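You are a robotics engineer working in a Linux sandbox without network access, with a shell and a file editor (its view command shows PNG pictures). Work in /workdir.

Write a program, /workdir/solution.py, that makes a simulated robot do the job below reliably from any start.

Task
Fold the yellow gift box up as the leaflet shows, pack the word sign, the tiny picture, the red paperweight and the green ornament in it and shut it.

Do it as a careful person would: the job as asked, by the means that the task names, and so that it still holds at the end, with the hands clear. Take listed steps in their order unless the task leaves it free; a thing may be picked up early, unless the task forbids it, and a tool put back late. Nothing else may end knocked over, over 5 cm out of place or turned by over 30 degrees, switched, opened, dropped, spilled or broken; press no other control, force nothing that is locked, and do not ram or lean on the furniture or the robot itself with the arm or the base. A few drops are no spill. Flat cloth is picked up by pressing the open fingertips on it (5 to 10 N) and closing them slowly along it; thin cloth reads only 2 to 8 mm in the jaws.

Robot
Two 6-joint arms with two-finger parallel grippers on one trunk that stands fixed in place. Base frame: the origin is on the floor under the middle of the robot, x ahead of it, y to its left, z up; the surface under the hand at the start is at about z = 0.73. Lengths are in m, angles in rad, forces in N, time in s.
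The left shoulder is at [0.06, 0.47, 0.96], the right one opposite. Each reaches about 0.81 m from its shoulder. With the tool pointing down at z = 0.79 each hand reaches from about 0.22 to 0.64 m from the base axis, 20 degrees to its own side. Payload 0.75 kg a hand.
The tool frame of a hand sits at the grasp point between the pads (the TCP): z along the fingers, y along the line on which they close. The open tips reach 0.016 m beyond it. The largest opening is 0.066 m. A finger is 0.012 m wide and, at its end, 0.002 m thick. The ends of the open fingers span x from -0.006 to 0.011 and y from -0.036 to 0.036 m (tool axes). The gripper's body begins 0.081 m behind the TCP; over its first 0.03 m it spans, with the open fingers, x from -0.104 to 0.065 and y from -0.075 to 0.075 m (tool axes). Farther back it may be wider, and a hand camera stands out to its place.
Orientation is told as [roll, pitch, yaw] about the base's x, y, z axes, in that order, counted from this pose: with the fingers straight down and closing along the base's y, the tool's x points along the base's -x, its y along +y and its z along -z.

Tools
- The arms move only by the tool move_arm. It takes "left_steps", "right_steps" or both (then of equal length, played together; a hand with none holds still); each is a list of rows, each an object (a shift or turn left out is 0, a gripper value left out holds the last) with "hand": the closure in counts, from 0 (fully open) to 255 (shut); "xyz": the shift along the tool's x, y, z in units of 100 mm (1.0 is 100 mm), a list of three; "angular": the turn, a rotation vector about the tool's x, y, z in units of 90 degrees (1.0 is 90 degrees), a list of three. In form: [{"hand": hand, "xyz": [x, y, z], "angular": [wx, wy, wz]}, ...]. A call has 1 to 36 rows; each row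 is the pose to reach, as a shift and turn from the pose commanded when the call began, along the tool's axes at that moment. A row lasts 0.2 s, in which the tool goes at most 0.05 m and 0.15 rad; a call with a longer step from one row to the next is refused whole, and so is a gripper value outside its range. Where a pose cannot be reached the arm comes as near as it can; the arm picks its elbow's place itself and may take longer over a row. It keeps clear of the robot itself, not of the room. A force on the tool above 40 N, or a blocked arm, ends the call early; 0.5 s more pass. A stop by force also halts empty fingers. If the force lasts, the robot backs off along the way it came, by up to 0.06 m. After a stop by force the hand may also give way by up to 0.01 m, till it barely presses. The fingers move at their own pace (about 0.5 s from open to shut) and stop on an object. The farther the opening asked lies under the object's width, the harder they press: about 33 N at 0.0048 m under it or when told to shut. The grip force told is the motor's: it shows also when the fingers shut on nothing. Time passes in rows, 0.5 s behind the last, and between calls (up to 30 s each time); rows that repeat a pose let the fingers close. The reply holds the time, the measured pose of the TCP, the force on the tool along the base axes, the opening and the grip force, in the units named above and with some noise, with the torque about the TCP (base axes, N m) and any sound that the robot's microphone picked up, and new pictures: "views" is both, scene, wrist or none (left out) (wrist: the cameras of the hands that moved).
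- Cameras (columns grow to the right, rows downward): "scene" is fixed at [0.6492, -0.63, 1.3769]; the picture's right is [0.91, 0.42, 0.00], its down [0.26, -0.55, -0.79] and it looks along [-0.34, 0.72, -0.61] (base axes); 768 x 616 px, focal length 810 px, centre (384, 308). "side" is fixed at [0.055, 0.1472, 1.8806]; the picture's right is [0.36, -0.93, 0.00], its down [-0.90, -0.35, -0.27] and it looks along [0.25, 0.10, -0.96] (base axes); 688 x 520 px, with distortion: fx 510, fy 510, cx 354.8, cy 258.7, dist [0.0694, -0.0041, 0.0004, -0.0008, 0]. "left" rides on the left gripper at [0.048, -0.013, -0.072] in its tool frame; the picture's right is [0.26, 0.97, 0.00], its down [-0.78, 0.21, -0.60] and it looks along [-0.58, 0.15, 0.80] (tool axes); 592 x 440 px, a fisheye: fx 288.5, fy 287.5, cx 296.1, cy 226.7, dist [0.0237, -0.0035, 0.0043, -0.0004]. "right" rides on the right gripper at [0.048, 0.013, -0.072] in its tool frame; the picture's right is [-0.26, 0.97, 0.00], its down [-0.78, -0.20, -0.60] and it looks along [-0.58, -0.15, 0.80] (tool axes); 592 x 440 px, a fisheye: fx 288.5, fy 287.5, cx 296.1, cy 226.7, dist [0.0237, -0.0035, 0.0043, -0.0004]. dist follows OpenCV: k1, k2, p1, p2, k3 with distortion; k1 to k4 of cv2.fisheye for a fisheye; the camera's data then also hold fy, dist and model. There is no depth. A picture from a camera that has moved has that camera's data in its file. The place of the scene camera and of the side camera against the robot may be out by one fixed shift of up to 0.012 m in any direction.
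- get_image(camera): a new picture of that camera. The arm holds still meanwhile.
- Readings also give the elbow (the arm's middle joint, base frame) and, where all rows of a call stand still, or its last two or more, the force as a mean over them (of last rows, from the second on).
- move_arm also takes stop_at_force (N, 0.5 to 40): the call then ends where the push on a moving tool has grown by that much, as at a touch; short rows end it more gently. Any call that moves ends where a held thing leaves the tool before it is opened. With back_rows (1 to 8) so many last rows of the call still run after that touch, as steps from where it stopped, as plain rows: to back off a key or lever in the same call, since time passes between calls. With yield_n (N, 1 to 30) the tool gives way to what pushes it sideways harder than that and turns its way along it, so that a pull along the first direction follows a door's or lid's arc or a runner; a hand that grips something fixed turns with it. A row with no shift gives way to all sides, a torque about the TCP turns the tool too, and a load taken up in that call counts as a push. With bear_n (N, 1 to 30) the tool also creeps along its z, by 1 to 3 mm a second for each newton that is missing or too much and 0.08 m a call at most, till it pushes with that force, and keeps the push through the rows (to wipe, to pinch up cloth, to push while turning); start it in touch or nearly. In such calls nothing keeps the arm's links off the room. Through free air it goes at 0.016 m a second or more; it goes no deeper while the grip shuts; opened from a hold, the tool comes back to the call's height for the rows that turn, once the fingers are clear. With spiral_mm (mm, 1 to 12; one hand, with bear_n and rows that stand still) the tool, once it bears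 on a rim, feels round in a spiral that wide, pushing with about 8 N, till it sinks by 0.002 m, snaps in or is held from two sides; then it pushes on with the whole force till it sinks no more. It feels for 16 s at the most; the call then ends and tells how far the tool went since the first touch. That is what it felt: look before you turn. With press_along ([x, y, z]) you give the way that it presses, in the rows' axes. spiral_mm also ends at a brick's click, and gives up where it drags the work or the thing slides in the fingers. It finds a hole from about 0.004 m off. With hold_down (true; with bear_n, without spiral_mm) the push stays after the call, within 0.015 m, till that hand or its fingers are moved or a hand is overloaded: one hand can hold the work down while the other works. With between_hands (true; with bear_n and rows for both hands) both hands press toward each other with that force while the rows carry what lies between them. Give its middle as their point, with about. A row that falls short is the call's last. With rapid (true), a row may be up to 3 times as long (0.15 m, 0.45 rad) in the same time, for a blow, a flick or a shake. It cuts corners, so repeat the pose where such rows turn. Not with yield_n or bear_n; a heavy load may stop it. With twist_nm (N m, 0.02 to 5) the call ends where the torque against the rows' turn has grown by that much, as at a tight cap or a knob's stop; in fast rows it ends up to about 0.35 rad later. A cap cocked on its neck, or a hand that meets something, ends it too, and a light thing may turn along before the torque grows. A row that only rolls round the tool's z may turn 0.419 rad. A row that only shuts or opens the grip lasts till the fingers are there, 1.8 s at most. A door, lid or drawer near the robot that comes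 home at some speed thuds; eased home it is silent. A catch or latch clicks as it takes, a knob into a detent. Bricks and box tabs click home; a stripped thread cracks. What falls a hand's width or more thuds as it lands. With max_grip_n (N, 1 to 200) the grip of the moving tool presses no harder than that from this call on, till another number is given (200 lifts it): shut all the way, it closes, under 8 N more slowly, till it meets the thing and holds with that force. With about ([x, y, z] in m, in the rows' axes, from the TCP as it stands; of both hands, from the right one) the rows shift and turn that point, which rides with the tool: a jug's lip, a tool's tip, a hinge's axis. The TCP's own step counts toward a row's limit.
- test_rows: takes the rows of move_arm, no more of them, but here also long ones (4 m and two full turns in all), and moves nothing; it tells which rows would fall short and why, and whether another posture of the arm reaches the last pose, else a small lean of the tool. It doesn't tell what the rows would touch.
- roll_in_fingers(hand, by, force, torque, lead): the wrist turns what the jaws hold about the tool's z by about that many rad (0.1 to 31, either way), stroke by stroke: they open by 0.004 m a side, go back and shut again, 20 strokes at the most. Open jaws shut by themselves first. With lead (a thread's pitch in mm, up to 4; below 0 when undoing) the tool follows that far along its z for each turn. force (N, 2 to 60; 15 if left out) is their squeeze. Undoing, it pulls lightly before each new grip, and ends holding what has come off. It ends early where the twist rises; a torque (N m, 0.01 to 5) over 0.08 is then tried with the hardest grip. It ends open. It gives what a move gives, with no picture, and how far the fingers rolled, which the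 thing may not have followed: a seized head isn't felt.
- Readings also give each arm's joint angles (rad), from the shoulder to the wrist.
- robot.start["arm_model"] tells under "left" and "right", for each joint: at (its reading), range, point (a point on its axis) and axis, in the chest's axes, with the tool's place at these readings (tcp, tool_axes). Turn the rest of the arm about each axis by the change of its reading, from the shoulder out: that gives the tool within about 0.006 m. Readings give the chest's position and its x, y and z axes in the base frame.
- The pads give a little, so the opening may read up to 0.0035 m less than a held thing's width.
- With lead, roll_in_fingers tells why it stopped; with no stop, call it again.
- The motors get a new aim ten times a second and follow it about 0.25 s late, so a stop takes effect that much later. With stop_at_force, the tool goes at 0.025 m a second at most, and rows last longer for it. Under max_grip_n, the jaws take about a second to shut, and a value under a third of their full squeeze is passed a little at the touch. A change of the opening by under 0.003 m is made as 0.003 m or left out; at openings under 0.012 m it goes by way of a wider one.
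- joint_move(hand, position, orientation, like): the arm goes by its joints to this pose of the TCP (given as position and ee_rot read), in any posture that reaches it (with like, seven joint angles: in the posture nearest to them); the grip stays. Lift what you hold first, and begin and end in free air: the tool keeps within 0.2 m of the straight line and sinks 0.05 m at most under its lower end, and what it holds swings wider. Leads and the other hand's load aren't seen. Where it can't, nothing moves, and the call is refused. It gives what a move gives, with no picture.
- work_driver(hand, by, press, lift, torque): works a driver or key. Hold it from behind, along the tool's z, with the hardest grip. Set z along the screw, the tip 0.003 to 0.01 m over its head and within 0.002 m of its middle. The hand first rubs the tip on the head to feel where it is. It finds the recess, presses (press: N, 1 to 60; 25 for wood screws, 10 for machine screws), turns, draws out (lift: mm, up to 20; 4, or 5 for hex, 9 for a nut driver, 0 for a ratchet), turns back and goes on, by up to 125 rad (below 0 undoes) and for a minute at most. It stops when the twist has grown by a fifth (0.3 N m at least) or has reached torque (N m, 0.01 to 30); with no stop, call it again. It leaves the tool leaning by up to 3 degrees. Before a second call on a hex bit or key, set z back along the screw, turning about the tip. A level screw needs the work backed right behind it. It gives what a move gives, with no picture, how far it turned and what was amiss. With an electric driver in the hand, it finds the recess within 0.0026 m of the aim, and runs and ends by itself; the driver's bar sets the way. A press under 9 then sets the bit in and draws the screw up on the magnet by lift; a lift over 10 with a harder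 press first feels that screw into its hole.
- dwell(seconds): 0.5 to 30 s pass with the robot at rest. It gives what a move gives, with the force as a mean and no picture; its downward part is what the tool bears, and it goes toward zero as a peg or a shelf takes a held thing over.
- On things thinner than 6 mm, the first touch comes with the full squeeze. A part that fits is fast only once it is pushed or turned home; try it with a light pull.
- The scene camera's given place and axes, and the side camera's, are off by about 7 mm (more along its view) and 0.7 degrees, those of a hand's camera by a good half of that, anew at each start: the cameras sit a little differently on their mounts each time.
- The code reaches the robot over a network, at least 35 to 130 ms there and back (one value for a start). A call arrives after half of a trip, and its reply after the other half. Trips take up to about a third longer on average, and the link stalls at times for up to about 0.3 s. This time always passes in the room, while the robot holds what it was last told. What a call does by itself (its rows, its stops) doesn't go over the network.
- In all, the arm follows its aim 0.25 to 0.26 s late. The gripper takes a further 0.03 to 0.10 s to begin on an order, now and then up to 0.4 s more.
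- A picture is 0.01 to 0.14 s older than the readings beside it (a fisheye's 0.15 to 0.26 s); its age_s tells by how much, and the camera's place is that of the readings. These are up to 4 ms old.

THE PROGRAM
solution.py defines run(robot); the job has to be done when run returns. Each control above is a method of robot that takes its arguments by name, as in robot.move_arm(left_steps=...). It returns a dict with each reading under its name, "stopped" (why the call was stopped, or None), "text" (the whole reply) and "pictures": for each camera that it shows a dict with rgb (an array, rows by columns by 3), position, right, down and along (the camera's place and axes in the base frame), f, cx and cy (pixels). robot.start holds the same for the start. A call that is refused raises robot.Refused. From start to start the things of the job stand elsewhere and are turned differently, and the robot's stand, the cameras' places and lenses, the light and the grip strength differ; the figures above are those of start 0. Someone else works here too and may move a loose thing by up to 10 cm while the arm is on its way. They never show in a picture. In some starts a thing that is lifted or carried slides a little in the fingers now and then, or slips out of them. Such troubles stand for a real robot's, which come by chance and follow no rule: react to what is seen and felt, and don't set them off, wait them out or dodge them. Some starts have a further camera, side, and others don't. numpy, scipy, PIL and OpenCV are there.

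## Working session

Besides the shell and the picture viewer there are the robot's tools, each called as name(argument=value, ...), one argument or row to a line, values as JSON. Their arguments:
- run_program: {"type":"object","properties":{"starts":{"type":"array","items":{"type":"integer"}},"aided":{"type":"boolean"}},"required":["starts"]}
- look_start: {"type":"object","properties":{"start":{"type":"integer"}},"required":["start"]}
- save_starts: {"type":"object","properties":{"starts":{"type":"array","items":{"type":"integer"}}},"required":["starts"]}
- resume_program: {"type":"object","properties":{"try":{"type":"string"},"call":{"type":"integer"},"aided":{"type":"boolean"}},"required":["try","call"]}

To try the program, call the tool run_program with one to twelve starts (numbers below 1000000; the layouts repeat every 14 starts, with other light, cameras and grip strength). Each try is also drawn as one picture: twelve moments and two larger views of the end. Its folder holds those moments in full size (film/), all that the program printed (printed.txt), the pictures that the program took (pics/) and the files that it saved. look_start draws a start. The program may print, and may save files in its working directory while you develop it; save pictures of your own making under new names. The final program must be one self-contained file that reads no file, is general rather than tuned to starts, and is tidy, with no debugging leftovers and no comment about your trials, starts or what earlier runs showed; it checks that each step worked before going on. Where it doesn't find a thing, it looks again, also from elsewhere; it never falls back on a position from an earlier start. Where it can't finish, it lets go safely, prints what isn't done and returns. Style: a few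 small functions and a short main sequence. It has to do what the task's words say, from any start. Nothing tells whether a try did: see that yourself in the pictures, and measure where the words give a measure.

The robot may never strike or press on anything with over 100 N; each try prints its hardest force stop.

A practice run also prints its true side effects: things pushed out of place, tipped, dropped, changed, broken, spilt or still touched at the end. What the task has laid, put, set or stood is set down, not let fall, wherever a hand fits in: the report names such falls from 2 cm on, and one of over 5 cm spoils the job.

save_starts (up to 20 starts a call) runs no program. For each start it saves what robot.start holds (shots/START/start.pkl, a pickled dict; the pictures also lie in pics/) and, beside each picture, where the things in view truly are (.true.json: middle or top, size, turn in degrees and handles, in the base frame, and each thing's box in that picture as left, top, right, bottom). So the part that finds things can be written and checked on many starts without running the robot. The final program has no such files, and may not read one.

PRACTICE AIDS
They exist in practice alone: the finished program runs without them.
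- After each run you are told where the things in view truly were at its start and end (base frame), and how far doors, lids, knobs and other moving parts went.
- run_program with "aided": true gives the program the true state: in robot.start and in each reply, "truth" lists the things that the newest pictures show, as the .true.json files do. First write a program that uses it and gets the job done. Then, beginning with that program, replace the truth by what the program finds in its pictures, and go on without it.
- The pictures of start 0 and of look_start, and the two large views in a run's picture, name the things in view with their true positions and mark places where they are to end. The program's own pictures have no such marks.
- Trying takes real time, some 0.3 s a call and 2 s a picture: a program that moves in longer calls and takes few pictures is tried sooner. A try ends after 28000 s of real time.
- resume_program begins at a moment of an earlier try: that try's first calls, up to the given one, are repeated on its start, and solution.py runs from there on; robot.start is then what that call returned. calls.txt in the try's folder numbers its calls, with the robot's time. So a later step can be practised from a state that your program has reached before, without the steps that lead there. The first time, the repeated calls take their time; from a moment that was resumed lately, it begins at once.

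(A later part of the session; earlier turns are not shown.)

View /workdir/pics/all_scene.png

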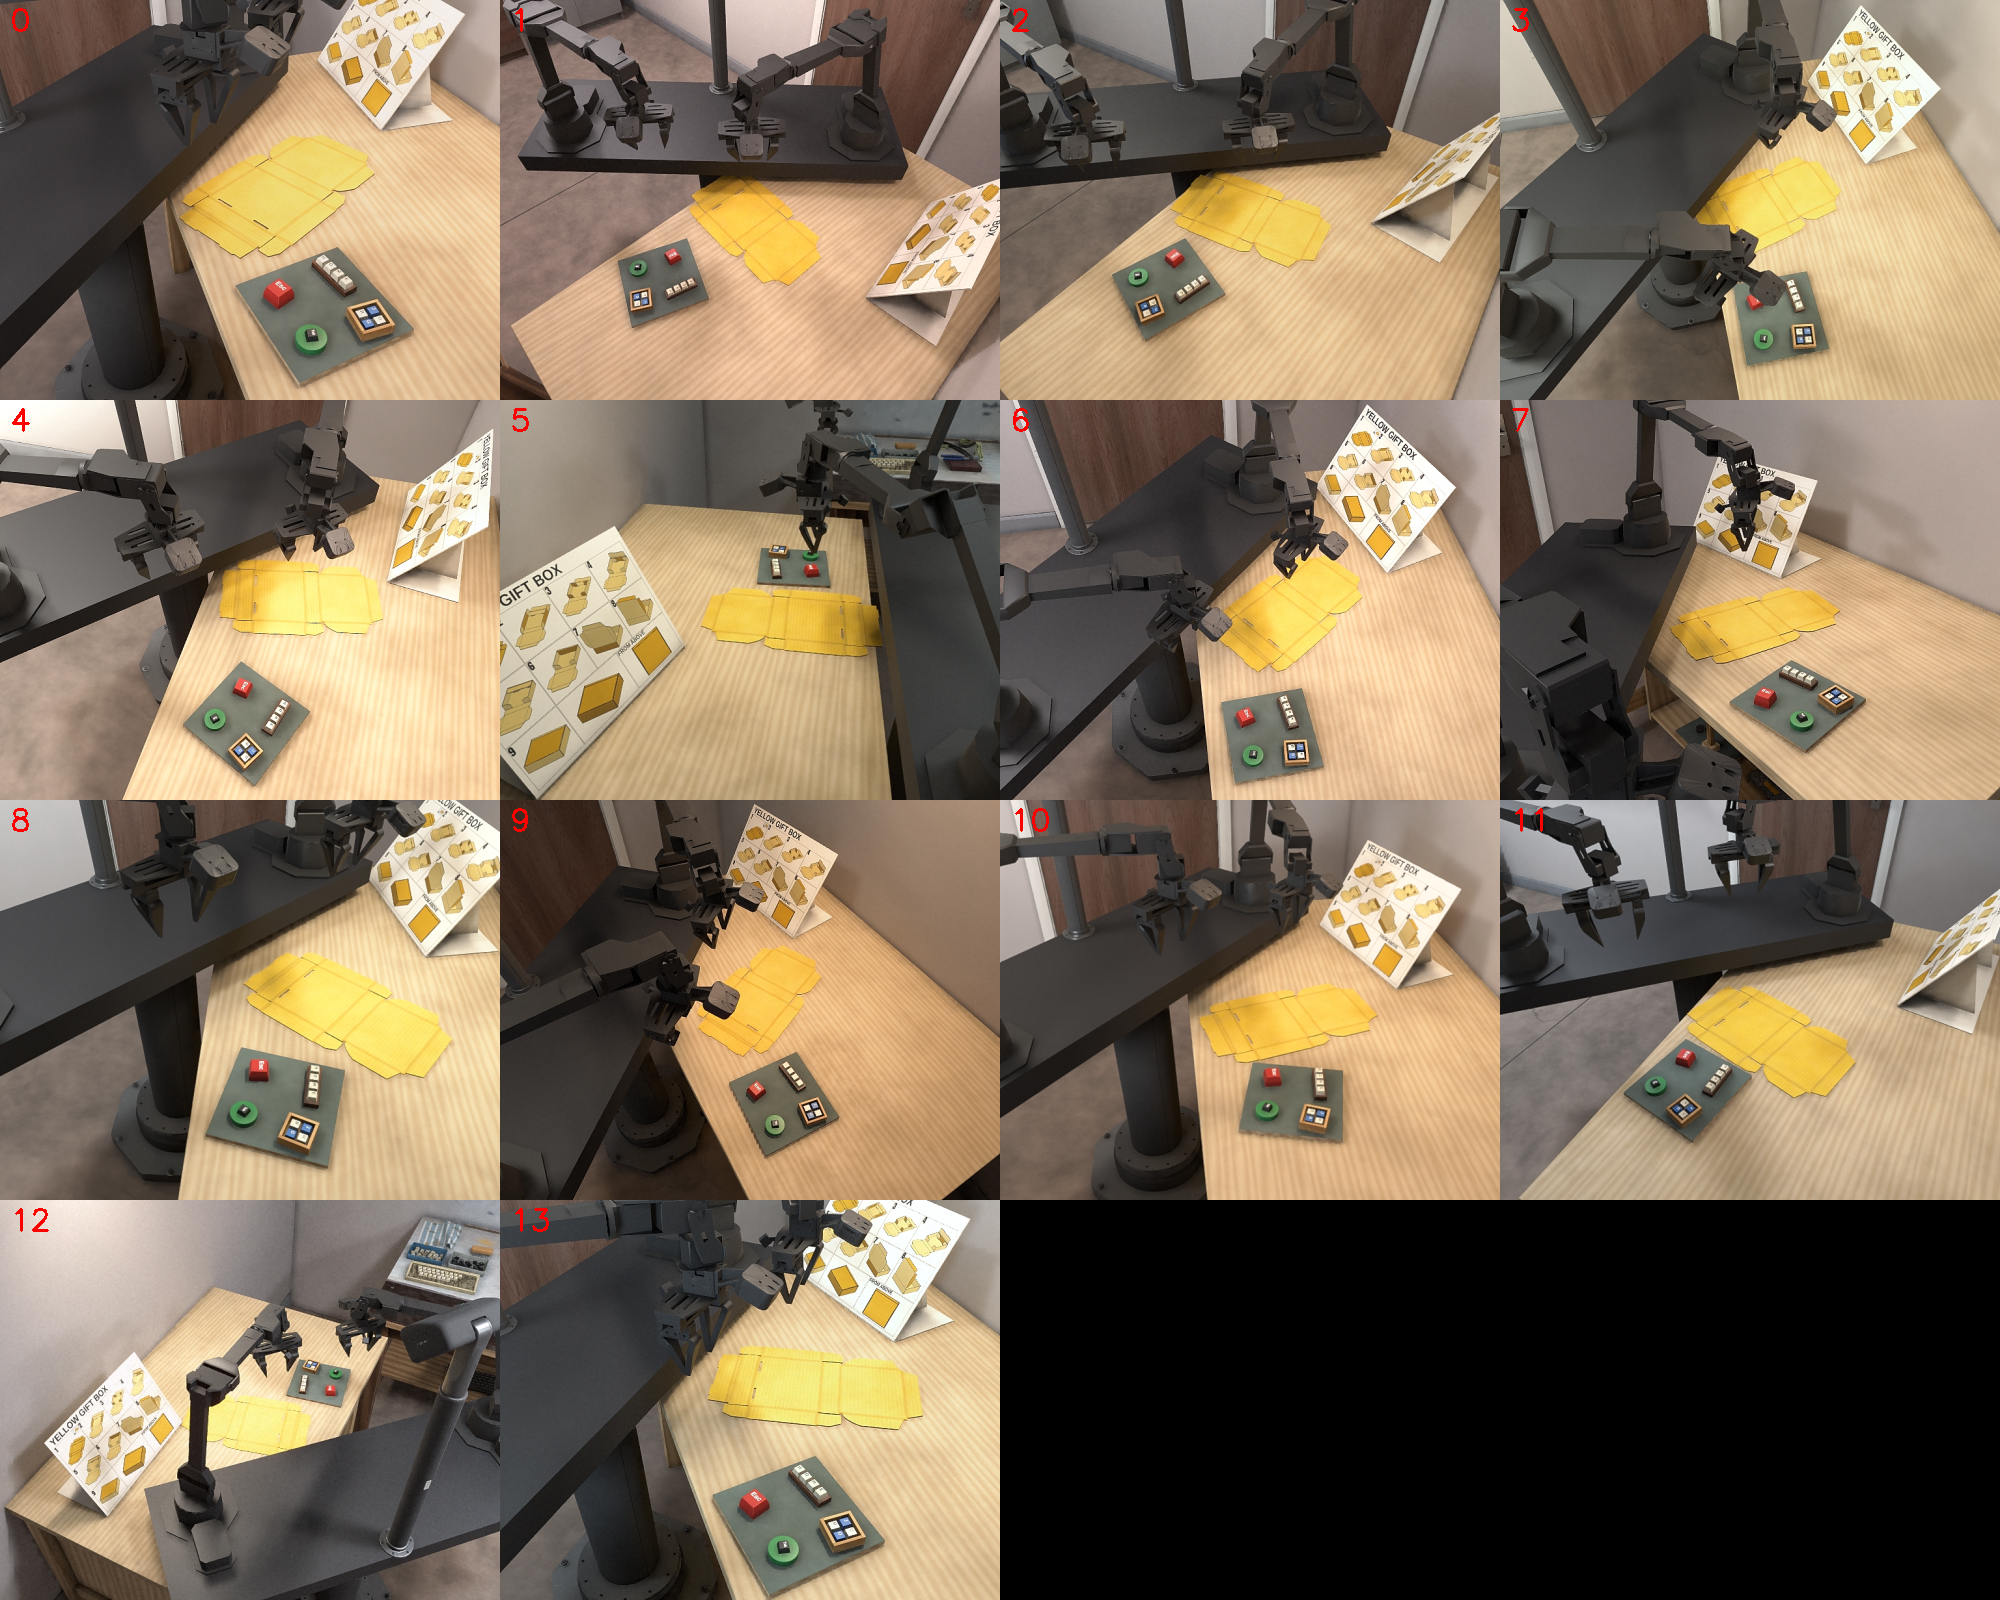

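View /workdir/pics/all_side.png

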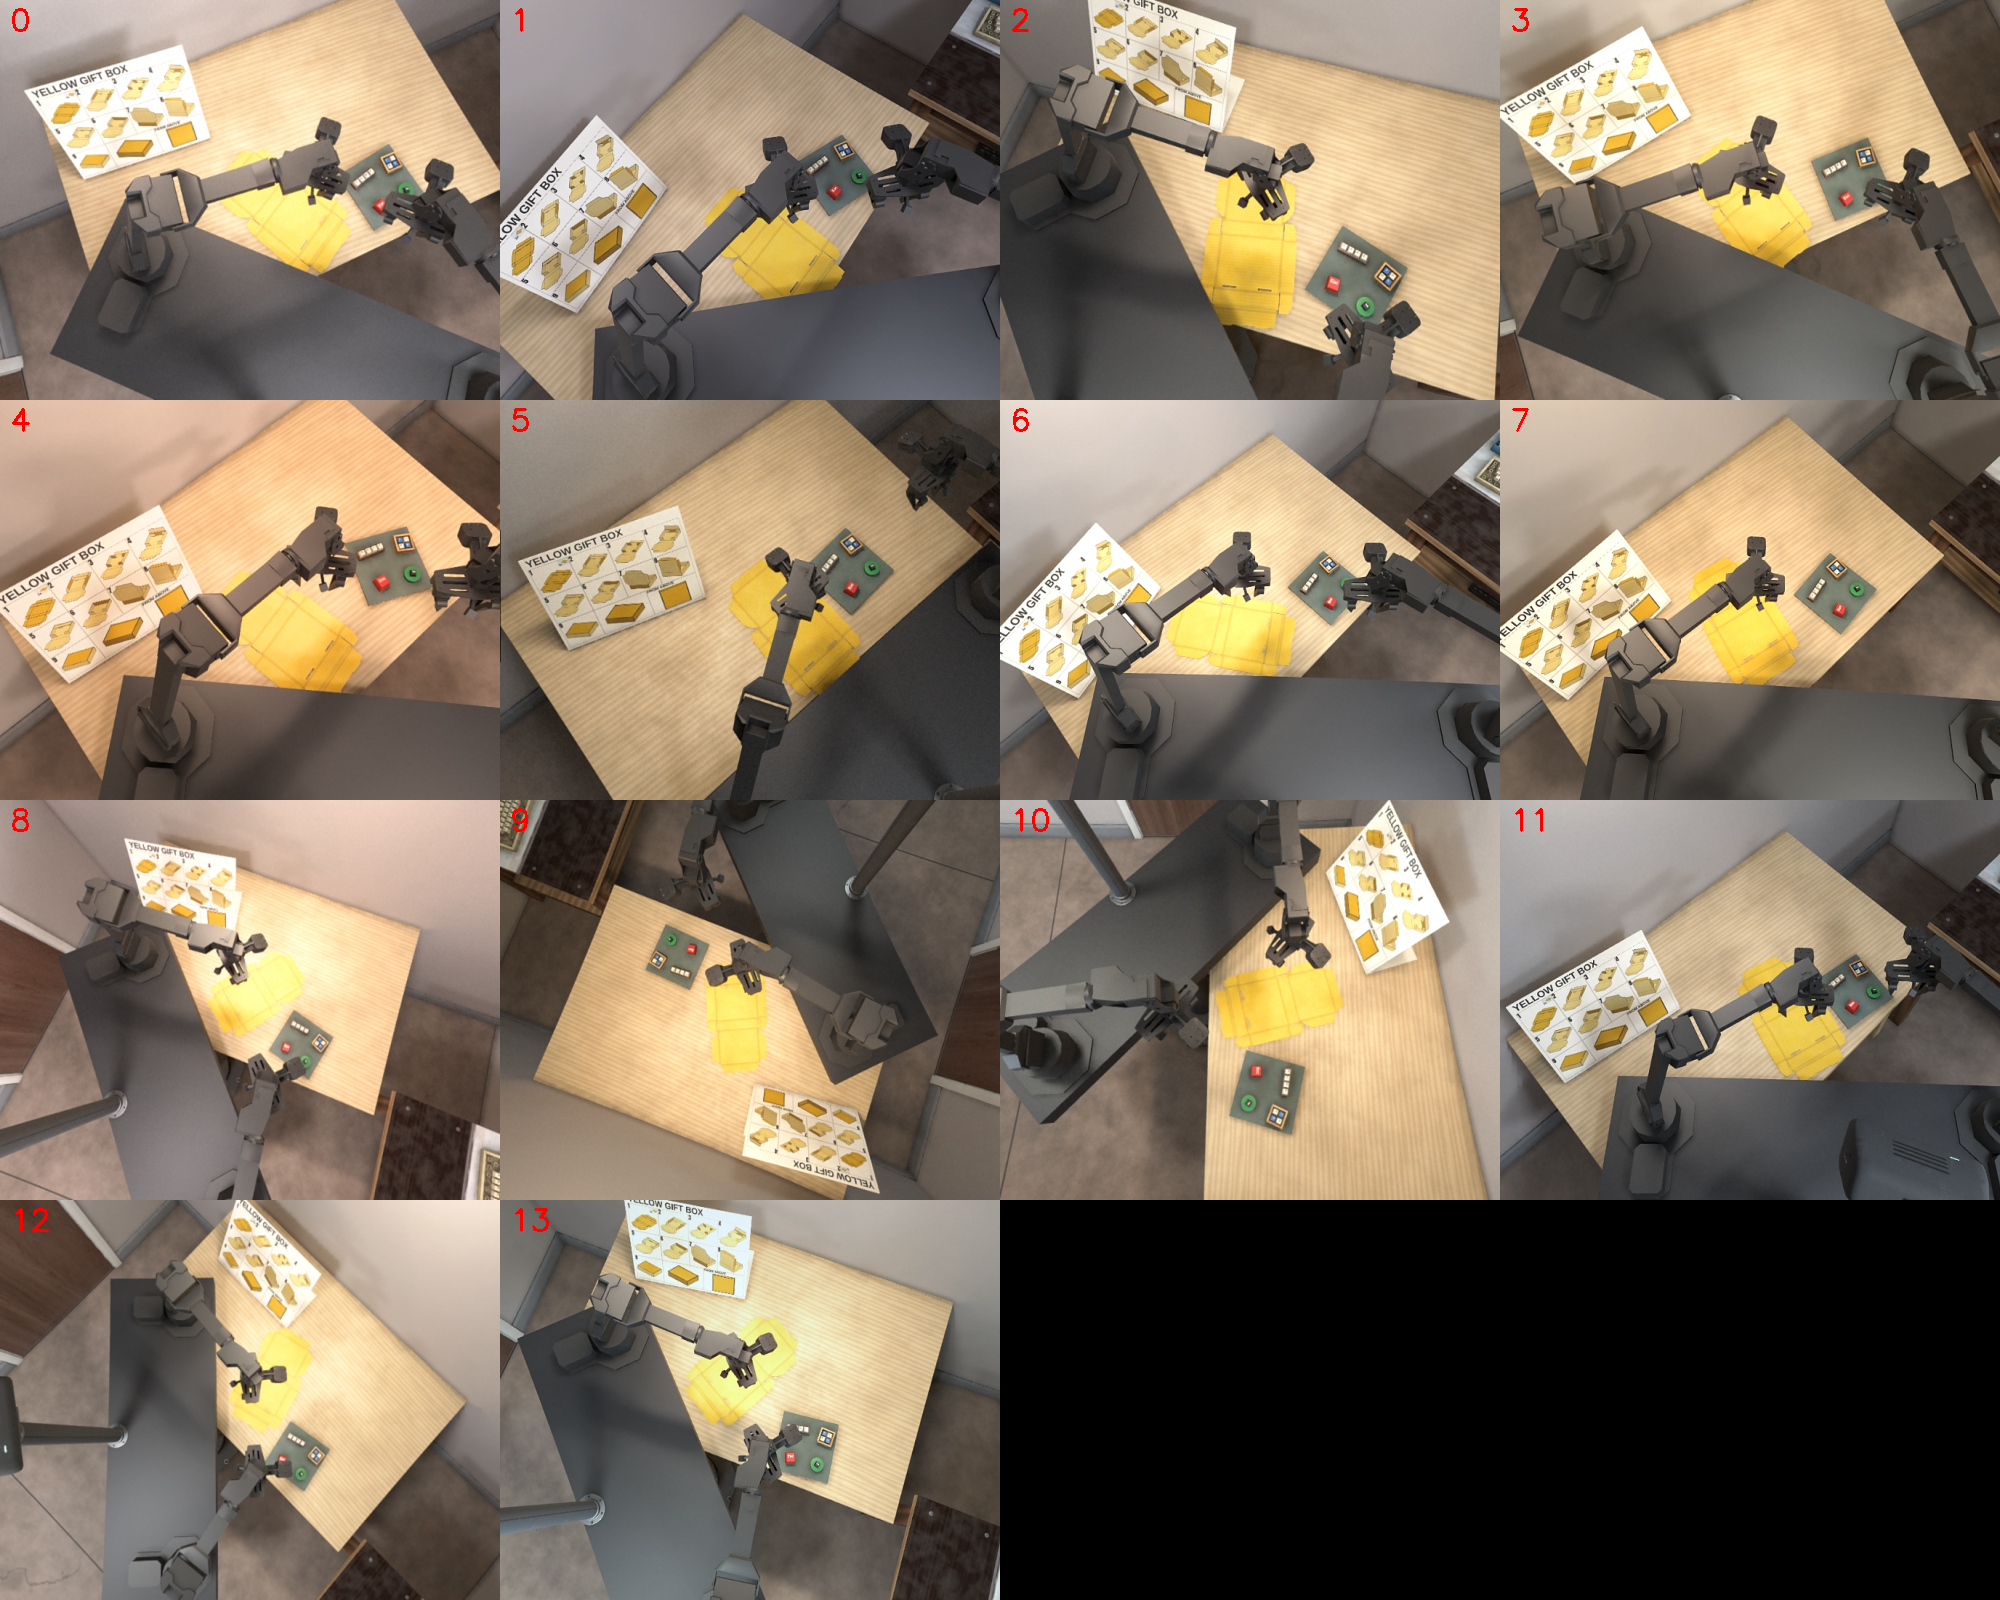

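```bash
cd /workdir; python3 -c "
import cv2, numpy as np, os
im=cv2.imread('shots/5/pics/000_scene.png')
a=cv2.resize(im[180:616,0:300],None,fx=3,fy=3,interpolation=cv2.INTER_CUBIC)
cv2.imwrite('pics/leaf5.png',a)
"; cat shots/5/pics/000_scene.true.json | python3 -c "
import json,sys
for t in json.load(sys.stdin)['things']: print(t)"; grep -l leaflet shots/*/pics/*.true.json | head
```

```text
{'name': 'yellow gift box', 'centre': [0.329, -0.023, 0.731], 'size': [0.171, 0.141, 0.003], 'yaw': -89.0, 'tilt': 0, 'foot_top_z': [0.73, 0.733], 'box': [436, 304, 531, 378]}
{'name': 'word sign', 'centre': [0.449, -0.223, 0.75], 'size': [0.084, 0.026, 0.022], 'yaw': -79.0, 'tilt': 0, 'foot_top_z': [0.739, 0.761], 'box': [415, 245, 433, 276]}
{'name': 'yellow gift box inside', 'top': [0.331, -0.023, 0.733], 'size': [0.144, 0.104], 'yaw': -89.0}
{'name': 'tiny picture', 'centre': [0.452, -0.325, 0.748], 'size': [0.052, 0.052, 0.019], 'yaw': -93.0, 'tilt': 0, 'foot_top_z': [0.739, 0.758], 'box': [412, 222, 443, 246]}
{'name': 'red paperweight', 'centre': [0.349, -0.226, 0.751], 'size': [0.036, 0.036, 0.024], 'yaw': -71.0, 'tilt': 0, 'foot_top_z': [0.739, 0.763], 'box': [466, 253, 490, 274]}
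{'name': 'green ornament', 'centre': [0.357, -0.321, 0.75], 'size': [0.046, 0.046, 0.022], 'yaw': -105.0, 'tilt': 0, 'foot_top_z': [0.739, 0.761], 'box': [465, 231, 489, 249]}
{'name': 'yellow gift box back wall', 'centre': [0.419, -0.021, 0.731], 'moves': 'turns', 'axis': [0.03, -1.0, 0.0], 'pivot': [0.4, -0.021, 0.731], 'now': -0.0, 'shut_open': [90.0, 0.0], 'box': [410, 303, 443, 369]}
{'name': 'yellow gift box left side', 'centre': [0.326, 0.082, 0.731], 'moves': 'turns', 'axis': [1.0, 0.03, 0.0], 'pivot': [0.327, 0.062, 0.731], 'now': 0.0, 'shut_open': [90.0, 0.0], 'box': [436, 368, 531, 395]}
{'name': 'yellow gift box left back ear', 'centre': [0.416, 0.084, 0.731], 'handles': [[0.432, 0.076, 0.731]], 'moves': 'turns', 'axis': [0.03, -1.0, 0.0], 'pivot': [0.393, 0.084, 0.731], 'now': 0.0, 'shut_open': [90.0, 0.0], 'box': [406, 366, 438, 385]}
{'name': 'yellow gift box front wall', 'centre': [0.239, -0.026, 0.731], 'moves': 'turns', 'axis': [-0.03, 1.0, 0.0], 'pivot': [0.258, -0.025, 0.731], 'now': -0.0, 'shut_open': [90.0, 0.0], 'box': [527, 311, 559, 380]}
{'name': 'yellow gift box left front ear', 'centre': [0.235, 0.079, 0.731], 'handles': [[0.217, 0.071, 0.731]], 'moves': 'turns', 'axis': [-0.03, 1.0, 0.0], 'pivot': [0.259, 0.081, 0.731], 'now': 0.0, 'shut_open': [90.0, 0.0], 'box': [529, 378, 565, 396]}
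{'name': 'yellow gift box right side', 'centre': [0.332, -0.128, 0.731], 'moves': 'turns', 'axis': [-1.0, -0.03, 0.0], 'pivot': [0.331, -0.109, 0.731], 'now': 0.0, 'shut_open': [90.0, 0.0], 'box': [445, 292, 526, 311]}
{'name': 'yellow gift box wall top', 'centre': [0.216, -0.026, 0.731], 'moves': 'turns', 'axis': [-0.03, 1.0, 0.0], 'pivot': [0.219, -0.026, 0.731], 'now': -0.0, 'shut_open': [90.0, 0.0], 'box': [551, 314, 562, 379]}
{'name': 'yellow gift box right back ear', 'centre': [0.421, -0.126, 0.731], 'handles': [[0.437, -0.121, 0.731]], 'moves': 'turns', 'axis': [0.03, -1.0, 0.0], 'pivot': [0.399, -0.127, 0.731], 'now': 0.0, 'shut_open': [90.0, 0.0], 'box': [418, 291, 446, 305]}
{'name': 'yellow gift box lid', 'centre': [0.504, -0.019, 0.731], 'moves': 'turns', 'axis': [0.03, -1.0, 0.0], 'pivot': [0.439, -0.02, 0.731], 'now': -0.0, 'shut_open': [90.0, 0.0], 'box': [325, 298, 420, 365]}
{'name': 'yellow gift box inner wall', 'centre': [0.193, -0.027, 0.731], 'handles': [[0.182, -0.027, 0.731]], 'moves': 'turns', 'axis': [-0.03, 1.0, 0.0], 'pivot': [0.213, -0.026, 0.731], 'now': -0.0, 'shut_open': [90.0, 0.0], 'box': [555, 315, 589, 381]}
```

View /workdir/pics/leaf5.png

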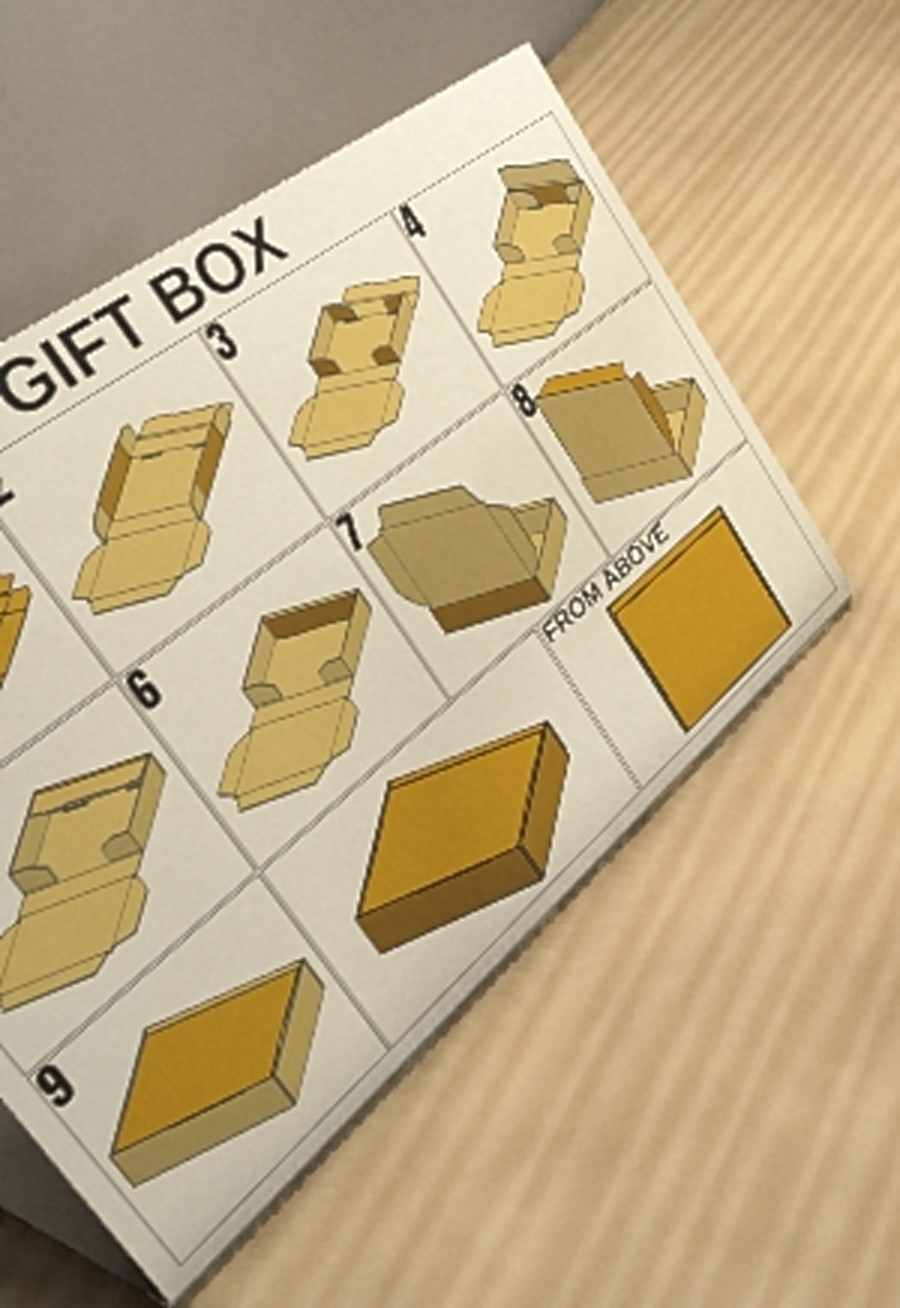

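```bash
cd /workdir; pip list 2>/dev/null | head -30
cat > solution.py <<'E'
import numpy as np, pickle
from scipy.spatial.transform import Rotation as Rot
R0=np.diag([-1.,1,-1])
def show(r,h,tag=''):
    print(tag,r['time'],r[h+'_position'],r[h+'_ee_rot'],r[h+'_wrist_force'],r[h+'_opening'],r[h+'_joint angles'],r['stopped'])
def run(robot):
    print(list(robot.start.keys()))
    r=robot.joint_move(hand='left',position=[0.33,0.08,0.90],orientation=[0,0,0]); print(r['text']); print(list(r))
    r=robot.dwell(seconds=1); show(r,'left')
    def mv(d,n=1,hand=None,views=None):
        d=R0.T@np.array(d)
        rows=[{'xyz':list(map(float,d*10*(i+1)/n))} for i in range(n)]
        if hand is not None:
            for x in rows: x['hand']=hand
        kw={'views':views} if views else {}
        r=robot.move_arm(left_steps=rows,**kw); show(r,'left',str(R0@d)); return r
    for ax in range(3):
        for s in [0.02,-0.002,-0.002,-0.002,-0.002,-0.002,-0.002,-0.002,-0.002,-0.024,0.002,0.002,0.002,0.002,0.002,0.01]:
            d=np.zeros(3); d[ax]=s; mv(d)
    r=mv([0,0,0],1,views='both'); print(r['text'])
    r=mv([0,0,-0.08],4,views='both')
    r=mv([0,0,0],4,hand=255,views='both')
    for i in range(16): r=mv([0,0,-0.006],1)
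    r=mv([0,0,0],2,views='both')
    print([ (t['name'],t.get('centre'),t.get('now')) for t in r['truth']])
    r=mv([0,0,0.1],4)
E
```

```text
(no output)
```

run_program(
  starts=[5],
  aided=true,
)

```text
start 5: the program ran to its end; ended at 59 s after 71 calls; force stops 1, the hardest at 40 N; side effects: none; picture: runs/002_start5/film.png
truly, at the start (base frame, m): yellow gift box middle [0.329, -0.023, 0.731], turned -89.0 degrees; word sign middle [0.449, -0.223, 0.75], turned -79.0 degrees; yellow gift box inside top [0.331, -0.023, 0.733], turned -89.0 degrees; tiny picture middle [0.452, -0.325, 0.748], turned -93.0 degrees; red paperweight middle [0.349, -0.226, 0.751], turned -71.0 degrees; green ornament middle [0.357, -0.321, 0.75], turned -105.0 degrees; yellow gift box back wall middle [0.419, -0.021, 0.731], turned to -0.0 degrees (shut 90.0, open 0.0); yellow gift box left side middle [0.326, 0.082, 0.731], turned to 0.0 degrees (shut 90.0, open 0.0); yellow gift box left back ear middle [0.416, 0.084, 0.731], turned to 0.0 degrees (shut 90.0, open 0.0); yellow gift box front wall middle [0.239, -0.026, 0.731], turned to -0.0 degrees (shut 90.0, open 0.0); yellow gift box left front ear middle [0.235, 0.079, 0.731], turned to 0.0 degrees (shut 90.0, open 0.0); yellow gift box right side middle [0.332, -0.128, 0.731], turned to 0.0 degrees (shut 90.0, open 0.0); yellow gift box wall top middle [0.216, -0.026, 0.731], turned to -0.0 degrees (shut 90.0, open 0.0); yellow gift box right back ear middle [0.421, -0.126, 0.731], turned to 0.0 degrees (shut 90.0, open 0.0); yellow gift box lid middle [0.504, -0.019, 0.731], turned to -0.0 degrees (shut 90.0, open 0.0); yellow gift box inner wall middle [0.193, -0.027, 0.731],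 turned to -0.0 degrees (shut 90.0, open 0.0)
truly, at the end (base frame, m): yellow gift box middle [0.332, -0.029, 0.732], turned -89.0 degrees; word sign middle [0.449, -0.223, 0.75], turned -79.0 degrees; yellow gift box inside top [0.334, -0.029, 0.733], turned -89.0 degrees; tiny picture middle [0.452, -0.325, 0.748], turned -93.0 degrees; red paperweight middle [0.349, -0.226, 0.751], turned -71.0 degrees; green ornament middle [0.357, -0.321, 0.75], turned -105.0 degrees; yellow gift box left side middle [0.329, 0.076, 0.732], turned to -0.0 degrees (shut 90.0, open 0.0); yellow gift box left front ear middle [0.238, 0.074, 0.732], turned to 0.5 degrees (shut 90.0, open 0.0); yellow gift box left back ear middle [0.419, 0.078, 0.732], turned to 0.5 degrees (shut 90.0, open 0.0); yellow gift box front wall middle [0.242, -0.031, 0.732], turned to 0.0 degrees (shut 90.0, open 0.0); yellow gift box back wall middle [0.422, -0.027, 0.732], turned to -0.0 degrees (shut 90.0, open 0.0); yellow gift box wall top middle [0.219, -0.032, 0.732], turned to -0.0 degrees (shut 90.0, open 0.0); yellow gift box inner wall middle [0.196, -0.032, 0.732], turned to -0.0 degrees (shut 90.0, open 0.0); yellow gift box left lid wing middle [0.507, 0.071, 0.732], turned to 0.1 degrees (shut 90.0, open 0.0); yellow gift box lid middle [0.507, -0.025, 0.732], turned to -0.0 degrees (shut 90.0, open 0.0); yellow gift box right side middle [0.335, -0.134, 0.732], turned to -0.0 degrees (shut 90.0, open 0.0)
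truly, parts that move: yellow gift box back wall turns from 90 (shut) to 0 (open) degrees: -0 at the start, -0 to -0 on the way, -0 at the end; yellow gift box left side turns from 90 (shut) to 0 (open) degrees: 0 at the start, -0.1 to 0 on the way, -0 at the end; yellow gift box left back ear turns from 90 (shut) to 0 (open) degrees: 0 at the start, 0 to 0.5 on the way, 0.5 at the end; yellow gift box front wall turns from 90 (shut) to 0 (open) degrees: -0 at the start, -0 to -0 on the way, 0 at the end; yellow gift box left front ear turns from 90 (shut) to 0 (open) degrees: 0 at the start, 0 to 0.5 on the way, 0.5 at the end; yellow gift box right side turns from 90 (shut) to 0 (open) degrees: 0 at the start, 0 to 0 on the way, -0 at the end; yellow gift box wall top turns from 90 (shut) to 0 (open) degrees: -0 at the start, -0 to -0 on the way, -0 at the end; yellow gift box right back ear turns from 90 (shut) to 0 (open) degrees: 0 at the start, 0 to 0 on the way, 0 at the end
.0 [0.3298, 0.082, 0.7633] [0.009, 0.004, -0.002] [0.7, 0.2, 3.4] 0.0 [0.963, 0.703, 0.0, 1.539, -0.002, 0.906, 0.963] None
[ 0.     0.    -0.006] 51.8 [0.3299, 0.0817, 0.7584] [0.005, 0.0, -0.002] [1.0, -1.5, 4.0] 0.0 [0.963, 0.714, 0.0, 1.541, -0.002, 0.892, 0.963] None
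[ 0.     0.    -0.006] 52.6 [0.3296, 0.0818, 0.7522] [0.005, 0.002, -0.002] [0.4, -2.1, 3.8] 0.0 [0.963, 0.728, 0.0, 1.541, -0.002, 0.88, 0.963] None
[ 0.     0.    -0.006] 53.4 [0.3293, 0.0823, 0.7479] [0.009, 0.002, -0.002] [-1.0, 2.7, 8.7] 0.0 [0.963, 0.737, 0.0, 1.541, -0.002, 0.873, 0.963] None
[ 0.     0.    -0.006] 54.2 [0.3297, 0.0817, 0.7476] [0.004, 0.0, -0.002] [-4.1, 5.2, 17.6] 0.0 [0.963, 0.737, 0.0, 1.541, -0.002, 0.867, 0.963] None
[ 0.     0.    -0.006] 55.0 [0.3306, 0.0806, 0.7475] [0.0, -0.004, -0.002] [-9.1, 12.7, 27.5] 0.0 [0.963, 0.737, 0.0, 1.541, -0.003, 0.862, 0.963] None
[ 0.     0.    -0.006] 56.0 [0.3323, 0.0778, 0.7478] [-0.009, -0.009, 0.0] [0.3, -1.7, 0.0] 0.0 [0.965, 0.738, 0.0, 1.536, -0.003, 0.855, 0.965] stopped in row 1 (left hand): the force on the tool passed its limit at 40 N (the readings are from after the stop); the commanded pose is now the measured one
[ 0.     0.    -0.006] 56.8 [0.3327, 0.0773, 0.7478] [-0.012, -0.012, 0.0] [-1.5, 1.9, 4.6] 0.0 [0.965, 0.738, 0.0, 1.536, -0.003, 0.852, 0.965] None
[0. 0. 0.] 57.7 [0.3327, 0.0773, 0.7477] [-0.012, -0.012, 0.0] [-2.1, 2.6, 6.9] 0.0 [0.965, 0.738, 0.0, 1.536, -0.003, 0.852, 0.965] None
[('yellow gift box', [0.332, -0.029, 0.731], None), ('word sign', [0.449, -0.223, 0.75], None), ('yellow gift box inside', None, None), ('tiny picture', [0.452, -0.325, 0.748], None), ('red paperweight', [0.349, -0.226, 0.751], None), ('green ornament', [0.357, -0.321, 0.75], None), ('yellow gift box left side', [0.33, 0.076, 0.731], -0.0), ('yellow gift box left back ear', [0.419, 0.078, 0.732], 0.5), ('yellow gift box left front ear', [0.238, 0.073, 0.732], 0.5), ('yellow gift box back wall', [0.423, -0.027, 0.731], 0.0), ('yellow gift box front wall', [0.242, -0.032, 0.732], 0.0), ('yellow gift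 box wall top', [0.219, -0.032, 0.732], -0.0), ('yellow gift box left lid wing', [0.508, 0.07, 0.732], 0.1), ('yellow gift box inner wall', [0.197, -0.033, 0.732], -0.0), ('yellow gift box lid', [0.508, -0.025, 0.732], -0.0), ('yellow gift box right side', [0.335, -0.135, 0.732], -0.0)]
[0.  0.  0.1] 59.1 [0.3271, 0.0849, 0.8296] [0.016, 0.007, 0.0] [0.3, 0.1, -5.9] 0.0 [0.965, 0.572, 0.0, 1.524, -0.003, 1.063, 0.965] None
```

```bash
cd /workdir; ls runs/002_start5 runs/002_start5/*/; head -c 2500 runs/002_start5/printed.txt; echo; grep '^\[' runs/002_start5/printed.txt | sed -n 3,52p | cut -c1-125; head -5 runs/002_start5/calls.txt; python3 -c "
import pkgutil; print([m.name for m in pkgutil.iter_modules() if 'site-packages' in str(m.module_finder)])"; which gcc g++ cc
```

```text
runs/002_start5:
calls.txt
film
film.png
pics
printed.txt
solution.py

runs/002_start5/film/:
00_0s.png
01_6s.png
02_16s.png
03_22s.png
04_27s.png
05_32s.png
06_41s.png
07_42s.png
08_44s.png
09_49s.png
10_58s.png
11_59s.png

runs/002_start5/pics/:
000_left.json
000_left.png
000_right.json
000_right.png
000_scene.json
000_scene.png
000_side.json
000_side.png
058_left.json
058_left.png
058_scene.json
058_scene.png
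059_left.json
059_left.png
059_scene.json
059_scene.png
060_left.json
060_left.png
060_scene.json
060_scene.png
079_left.json
079_left.png
079_scene.json
079_scene.png
['stopped', 'text', 'time', 'left_position', 'left_ee_rot', 'left_wrist_force', 'left_moment', 'left_opening', 'left_grasp_force', 'left_joint angles', 'left_elbow', 'right_position', 'right_ee_rot', 'right_wrist_force', 'right_moment', 'right_opening', 'right_grasp_force', 'right_joint angles', 'right_elbow', 'chest position', 'chest axes', 'truth', 'pictures', 'arm_model']
time: 1.6
left_position: [0.327, 0.0811, 0.8837]
left_ee_rot: [0.028, 0.019, 0.003]
left_wrist_force: [8.7, -12.6, -1.8]
left_moment: [0.11, 0.16, 0.08]
left_opening: 0.066
left_grasp_force: 0.0
left_joint angles: [0.969, 0.513, 0.0, 1.429, 0.002, 1.234, 0.97]
left_elbow: [0.1731, 0.306, 1.1922]
right_position: [0.3423, -0.4005, 1.0517]
right_ee_rot: [-0.005, 0.012, 0.002]
right_wrist_force: [2.0, 1.0, 2.2]
right_moment: [0.03, 0.21, 0.0]
right_opening: 0.066
right_grasp_force: 0.1
right_joint angles: [0.243, -0.216, 0.0, 1.834, -0.002, 1.538, 0.241]
right_elbow: [0.0542, -0.471, 1.2661]
chest position: [-0.0001, -0.0001, 0.9602]
chest axes: [[1.0, 0.0, 0.0], [0.0, 1.0, 0.0], [0.0, 0.0, 1.0]]
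['stopped', 'text', 'time', 'left_position', 'left_ee_rot', 'left_wrist_force', 'left_moment', 'left_opening', 'left_grasp_force', 'left_joint angles', 'left_elbow', 'right_position', 'right_ee_rot', 'right_wrist_force', 'right_moment', 'right_opening', 'right_grasp_force', 'right_joint angles', 'right_elbow', 'chest position', 'chest axes', 'truth', 'pictures']
 3.2 [0.3269, 0.0813, 0.8837] [0.028, 0.019, 0.003] [8.0, -11.4, -1.0] 0.066 [0.969, 0.511, 0.0, 1.431, 0.002, 1.232, 0.97] None
[0.02 0.   0.  ] 4.0 [0.3474, 0.0837, 0.8938] [0.012, 0.008, 0.005] [-7.1, 10.5, -0.4] 0.066 [0.93, 0.52, 0.0, 1.381, 0.0, 1.255, 0.935] None
[-0.002  0.     0.   ] 4.7 [0.3474, 0.0828, 0.8939] [0.011, 0.008, 0.004] [-2.8, 3.6, -0.3] 0.066 [0.932, 0.522, 0.0, 1.379, 0.0, 1.257, 0.934] None
[-0.002  0.     0.   ] 5.5 [0.3461, 0.0817, 0.8935] [0.01, 0.009, 0.0] [2.4, -2.4, 1.7] 0.066 [0.935, 0.522, 0.0, 1.379, 0.0, 1.257, 0.934] None
[-0.002  0.     0.   ] 6.3 [0.3441, 0.0815, 0.8924] [0.012, 0.009, 0.0] [4.4, -5.9, 2.4] 0.066 [0.939, 0.522, 0.0, 1.382, 0.0, 1.253, 0.939] None
[-0.002  0.     0.   ] 7.0 [0.3417, 0.0811, 0.8909] [0.015, 0.01, 0.0] [5.8, -6.7, 1.1] 0.066 [0.944, 0.522, 0.0, 1.389, 0.0, 1.251, 0.944] None
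[-0.002  0.     0.   ] 7.8 [0.3395, 0.0824, 0.8887] [0.021, 0.016, 0.002] [7.1, -8.2, -0.6] 0.066 [0.946, 0.522, 0.0, 1.396, 0.0, 1.251, 0.946] None
[-0.002  0.     0.   ] 8.6 [0.3375, 0.0822, 0.8873
[0.02 0.   0.  ] 4.0 [0.3474, 0.0837, 0.8938] [0.012, 0.008, 0.005] [-7.1, 10.5, -0.4] 0.066 [0.93, 0.52, 0.0, 1.381, 0.0, 1.
[-0.002  0.     0.   ] 4.7 [0.3474, 0.0828, 0.8939] [0.011, 0.008, 0.004] [-2.8, 3.6, -0.3] 0.066 [0.932, 0.522, 0.0, 1.379, 
[-0.002  0.     0.   ] 5.5 [0.3461, 0.0817, 0.8935] [0.01, 0.009, 0.0] [2.4, -2.4, 1.7] 0.066 [0.935, 0.522, 0.0, 1.379, 0.0,
[-0.002  0.     0.   ] 6.3 [0.3441, 0.0815, 0.8924] [0.012, 0.009, 0.0] [4.4, -5.9, 2.4] 0.066 [0.939, 0.522, 0.0, 1.382, 0.0
[-0.002  0.     0.   ] 7.0 [0.3417, 0.0811, 0.8909] [0.015, 0.01, 0.0] [5.8, -6.7, 1.1] 0.066 [0.944, 0.522, 0.0, 1.389, 0.0,
[-0.002  0.     0.   ] 7.8 [0.3395, 0.0824, 0.8887] [0.021, 0.016, 0.002] [7.1, -8.2, -0.6] 0.066 [0.946, 0.522, 0.0, 1.396, 
[-0.002  0.     0.   ] 8.6 [0.3375, 0.0822, 0.8873] [0.023, 0.017, 0.002] [6.6, -9.2, -0.5] 0.066 [0.949, 0.522, 0.0, 1.401, 
[-0.002  0.     0.   ] 9.3 [0.335, 0.0831, 0.8849] [0.028, 0.021, 0.002] [7.5, -11.4, -1.5] 0.066 [0.953, 0.52, 0.0, 1.412, 0
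[-0.002  0.     0.   ] 10.1 [0.3332, 0.0839, 0.8838] [0.03, 0.021, 0.002] [9.0, -11.7, -1.1] 0.066 [0.955, 0.518, 0.0, 1.419,
[-0.024  0.     0.   ] 10.8 [0.3082, 0.0834, 0.8851] [0.03, 0.019, -0.003] [6.8, -11.5, -2.0] 0.066 [1.0, 0.473, 0.0, 1.492, 
[0.002 0.    0.   ] 11.6 [0.3079, 0.0838, 0.8849] [0.03, 0.019, -0.003] [3.3, -5.6, -2.4] 0.066 [1.0, 0.473, 0.0, 1.494, 0.0,
[0.002 0.    0.   ] 12.4 [0.3093, 0.0844, 0.8851] [0.029, 0.019, 0.0] [-2.4, 2.6, -3.5] 0.066 [0.997, 0.471, 0.0, 1.494, 0.0,
[0.002 0.    0.   ] 13.1 [0.3119, 0.0841, 0.8872] [0.026, 0.017, 0.002] [-3.0, 5.8, -3.1] 0.066 [0.993, 0.471, 0.0, 1.487, 0.
[0.002 0.    0.   ] 13.9 [0.3135, 0.084, 0.8881] [0.024, 0.016, 0.002] [-3.7, 5.5, -3.2] 0.066 [0.99, 0.471, 0.0, 1.484, 0.0,
[0.002 0.    0.   ] 14.7 [0.3154, 0.0829, 0.8906] [0.019, 0.012, 0.002] [-4.8, 7.3, -1.6] 0.066 [0.986, 0.471, 0.0, 1.475, 0.
[0.01 0.   0.  ] 15.4 [0.3269, 0.0836, 0.8932] [0.014, 0.011, 0.004] [-7.1, 9.4, -0.4] 0.066 [0.967, 0.483, 0.0, 1.445, 0.0, 
[0.   0.02 0.  ] 16.2 [0.3278, 0.1011, 0.8865] [0.028, 0.019, 0.005] [7.9, -10.1, -1.4] 0.066 [0.942, 0.459, 0.0, 1.511, 0.0,
[ 0.    -0.002  0.   ] 17.0 [0.3276, 0.102, 0.8857] [0.028, 0.021, 0.005] [4.7, -6.3, -1.9] 0.066 [0.942, 0.457, 0.0, 1.517, 
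[ 0.    -0.002  0.   ] 17.7 [0.3266, 0.1012, 0.886] [0.028, 0.021, 0.004] [-2.9, 3.2, -3.1] 0.066 [0.944, 0.457, 0.0, 1.515, 
[ 0.    -0.002  0.   ] 18.5 [0.3278, 0.0997, 0.8888] [0.024, 0.017, 0.001] [-3.2, 5.6, -3.4] 0.066 [0.944, 0.457, 0.0, 1.506,
[ 0.    -0.002  0.   ] 19.3 [0.328, 0.097, 0.8907] [0.019, 0.014, 0.002] [-5.7, 7.8, -0.8] 0.066 [0.948, 0.457, 0.0, 1.497, 0
[ 0.    -0.002  0.   ] 20.2 [0.3285, 0.0951, 0.8925] [0.016, 0.011, 0.002] [-7.0, 8.8, -0.5] 0.066 [0.949, 0.457, 0.0, 1.491,
[ 0.    -0.002  0.   ] 20.9 [0.3288, 0.0929, 0.8932] [0.014, 0.011, 0.002] [-5.9, 10.6, -0.4] 0.066 [0.951, 0.463, 0.0, 1.482
[ 0.    -0.002  0.   ] 21.7 [0.3285, 0.0904, 0.8927] [0.014, 0.011, 0.002] [-6.5, 10.0, -0.7] 0.066 [0.955, 0.468, 0.0, 1.471
[ 0.    -0.002  0.   ] 22.5 [0.3291, 0.0885, 0.8929] [0.014, 0.011, 0.0] [-6.8, 10.0, -0.8] 0.066 [0.956, 0.475, 0.0, 1.461, 
[ 0.    -0.024  0.   ] 23.2 [0.3272, 0.0641, 0.8929] [0.016, 0.011, -0.002] [-7.1, 9.4, -1.7] 0.066 [0.988, 0.538, 0.0, 1.353
[0.    0.002 0.   ] 24.0 [0.3275, 0.0637, 0.8929] [0.016, 0.011, -0.002] [-0.3, -0.6, 1.9] 0.066 [0.988, 0.539, 0.0, 1.351, 0
[0.    0.002 0.   ] 24.8 [0.3285, 0.0653, 0.8918] [0.016, 0.011, 0.002] [3.1, -5.3, 2.1] 0.066 [0.984, 0.539, 0.0, 1.354, 0.0
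[0.    0.002 0.   ] 25.6 [0.3285, 0.0666, 0.8898] [0.019, 0.012, 0.002] [3.9, -8.3, 1.1] 0.066 [0.983, 0.539, 0.0, 1.361, 0.0
[0.    0.002 0.   ] 26.3 [0.3272, 0.0686, 0.8867] [0.024, 0.016, 0.002] [5.9, -10.9, -0.1] 0.066 [0.983, 0.539, 0.0, 1.374, 0
[0.    0.002 0.   ] 27.1 [0.3263, 0.0713, 0.8837] [0.03, 0.019, 0.002] [7.3, -11.5, -1.3] 0.066 [0.981, 0.539, 0.0, 1.384, 0.
[0.   0.01 0.  ] 27.9 [0.3269, 0.081, 0.8838] [0.03, 0.021, 0.003] [8.7, -11.5, -1.7] 0.066 [0.969, 0.513, 0.0, 1.426, 0.0, 1
[0.   0.   0.02] 28.6 [0.3262, 0.0828, 0.8994] [0.037, 0.024, 0.002] [-0.2, -1.0, -5.2] 0.066 [0.969, 0.496, 0.0, 1.405, 0.0,
[ 0.     0.    -0.002] 29.4 [0.3262, 0.0828, 0.8997] [0.037, 0.024, 0.002] [2.1, -1.6, -4.7] 0.066 [0.969, 0.496, 0.0, 1.403,
[ 0.     0.    -0.002] 30.2 [0.3267, 0.0816, 0.8999] [0.031, 0.021, 0.002] [5.2, -8.1, -1.3] 0.066 [0.969, 0.494, 0.0, 1.403,
[ 0.     0.    -0.002] 30.9 [0.3274, 0.0809, 0.8998] [0.026, 0.019, 0.002] [5.6, -9.8, 0.1] 0.066 [0.969, 0.494, 0.0, 1.403, 
[ 0.     0.    -0.002] 31.7 [0.328, 0.0805, 0.8996] [0.024, 0.016, 0.002] [7.0, -9.7, 0.0] 0.066 [0.967, 0.494, 0.0, 1.405, 0
[ 0.     0.    -0.002] 32.5 [0.3282, 0.0802, 0.8994] [0.021, 0.014, 0.002] [5.1, -9.3, 1.0] 0.066 [0.967, 0.494, 0.0, 1.407, 
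[ 0.     0.    -0.002] 33.2 [0.3287, 0.08, 0.8982] [0.017, 0.012, 0.002] [3.7, -7.3, 1.1] 0.066 [0.967, 0.494, 0.0, 1.41, 0.0
[ 0.     0.    -0.002] 34.0 [0.3284, 0.0804, 0.8967] [0.017, 0.012, 0.002] [5.5, -6.9, 0.6] 0.066 [0.967, 0.494, 0.0, 1.417, 
[ 0.     0.    -0.002] 34.8 [0.3285, 0.0803, 0.8964] [0.017, 0.012, 0.002] [3.2, -4.0, 3.0] 0.066 [0.967, 0.492, 0.0, 1.417, 
[ 0.     0.    -0.024] 35.5 [0.3289, 0.0801, 0.8789] [0.007, 0.003, 0.002] [1.5, -1.7, 4.0] 0.066 [0.967, 0.506, 0.0, 1.457, 
[0.    0.    0.002] 36.3 [0.3285, 0.0808, 0.8774] [0.009, 0.005, 0.002] [-0.6, 0.5, 0.9] 0.066 [0.967, 0.508, 0.0, 1.459, 0.0
[0.    0.    0.002] 37.0 [0.328, 0.0816, 0.8772] [0.012, 0.007, 0.002] [-0.4, 1.4, 0.1] 0.066 [0.967, 0.508, 0.0, 1.459, 0.0,
[0.    0.    0.002] 37.8 [0.3274, 0.0825, 0.8773] [0.016, 0.011, 0.002] [-2.8, 2.9, -0.7] 0.066 [0.967, 0.508, 0.0, 1.459, 0.
[0.    0.    0.002] 38.6 [0.3271, 0.0832, 0.8773] [0.019, 0.014, 0.002] [-1.1, 2.5, -1.4] 0.066 [0.967, 0.508, 0.0, 1.459, 0.
[0.    0.    0.002] 39.3 [0.3263, 0.0841, 0.8776] [0.024, 0.015, 0.002] [-1.7, 3.9, -3.5] 0.066 [0.967, 0.508, 0.0, 1.459, 0.
[0.   0.   0.01] 40.1 [0.3256, 0.0853, 0.8811] [0.035, 0.025, 0.001] [-0.6, 0.8, -5.5] 0.066 [0.967, 0.508, 0.0, 1.445, 0.0, 
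[0. 0. 0.] 40.9 [0.3257, 0.0852, 0.8815] [0.035, 0.025, 0.001] [0.0, 0.6, -6.0] 0.066 [0.967, 0.508, 0.0, 1.445, 0.0, 1.232, 
[ 0.    0.   -0.08] 42.3 [0.329, 0.0809, 0.8172] [0.007, 0.004, 0.0] [0.4, -1.5, 3.9] 0.066 [0.965, 0.602, 0.0, 1.52, 0.0, 1.
1 1.6 s joint_move
2 3.2 s dwell
3 4.0 s move_arm
4 4.7 s move_arm
5 5.5 s move_arm
['OpenGL', 'PIL', 'absl', 'etils', 'fsspec', 'glfw', 'importlib_resources', 'mujoco', 'numpy', 'scipy', 'typing_extensions', 'zipp']which: no gcc in (/usr/local/sbin:/usr/local/bin:/usr/sbin:/usr/bin:/sbin:/bin)
which: no g++ in (/usr/local/sbin:/usr/local/bin:/usr/sbin:/usr/bin:/sbin:/bin)
which: no cc in (/usr/local/sbin:/usr/local/bin:/usr/sbin:/usr/bin:/sbin:/bin)
```

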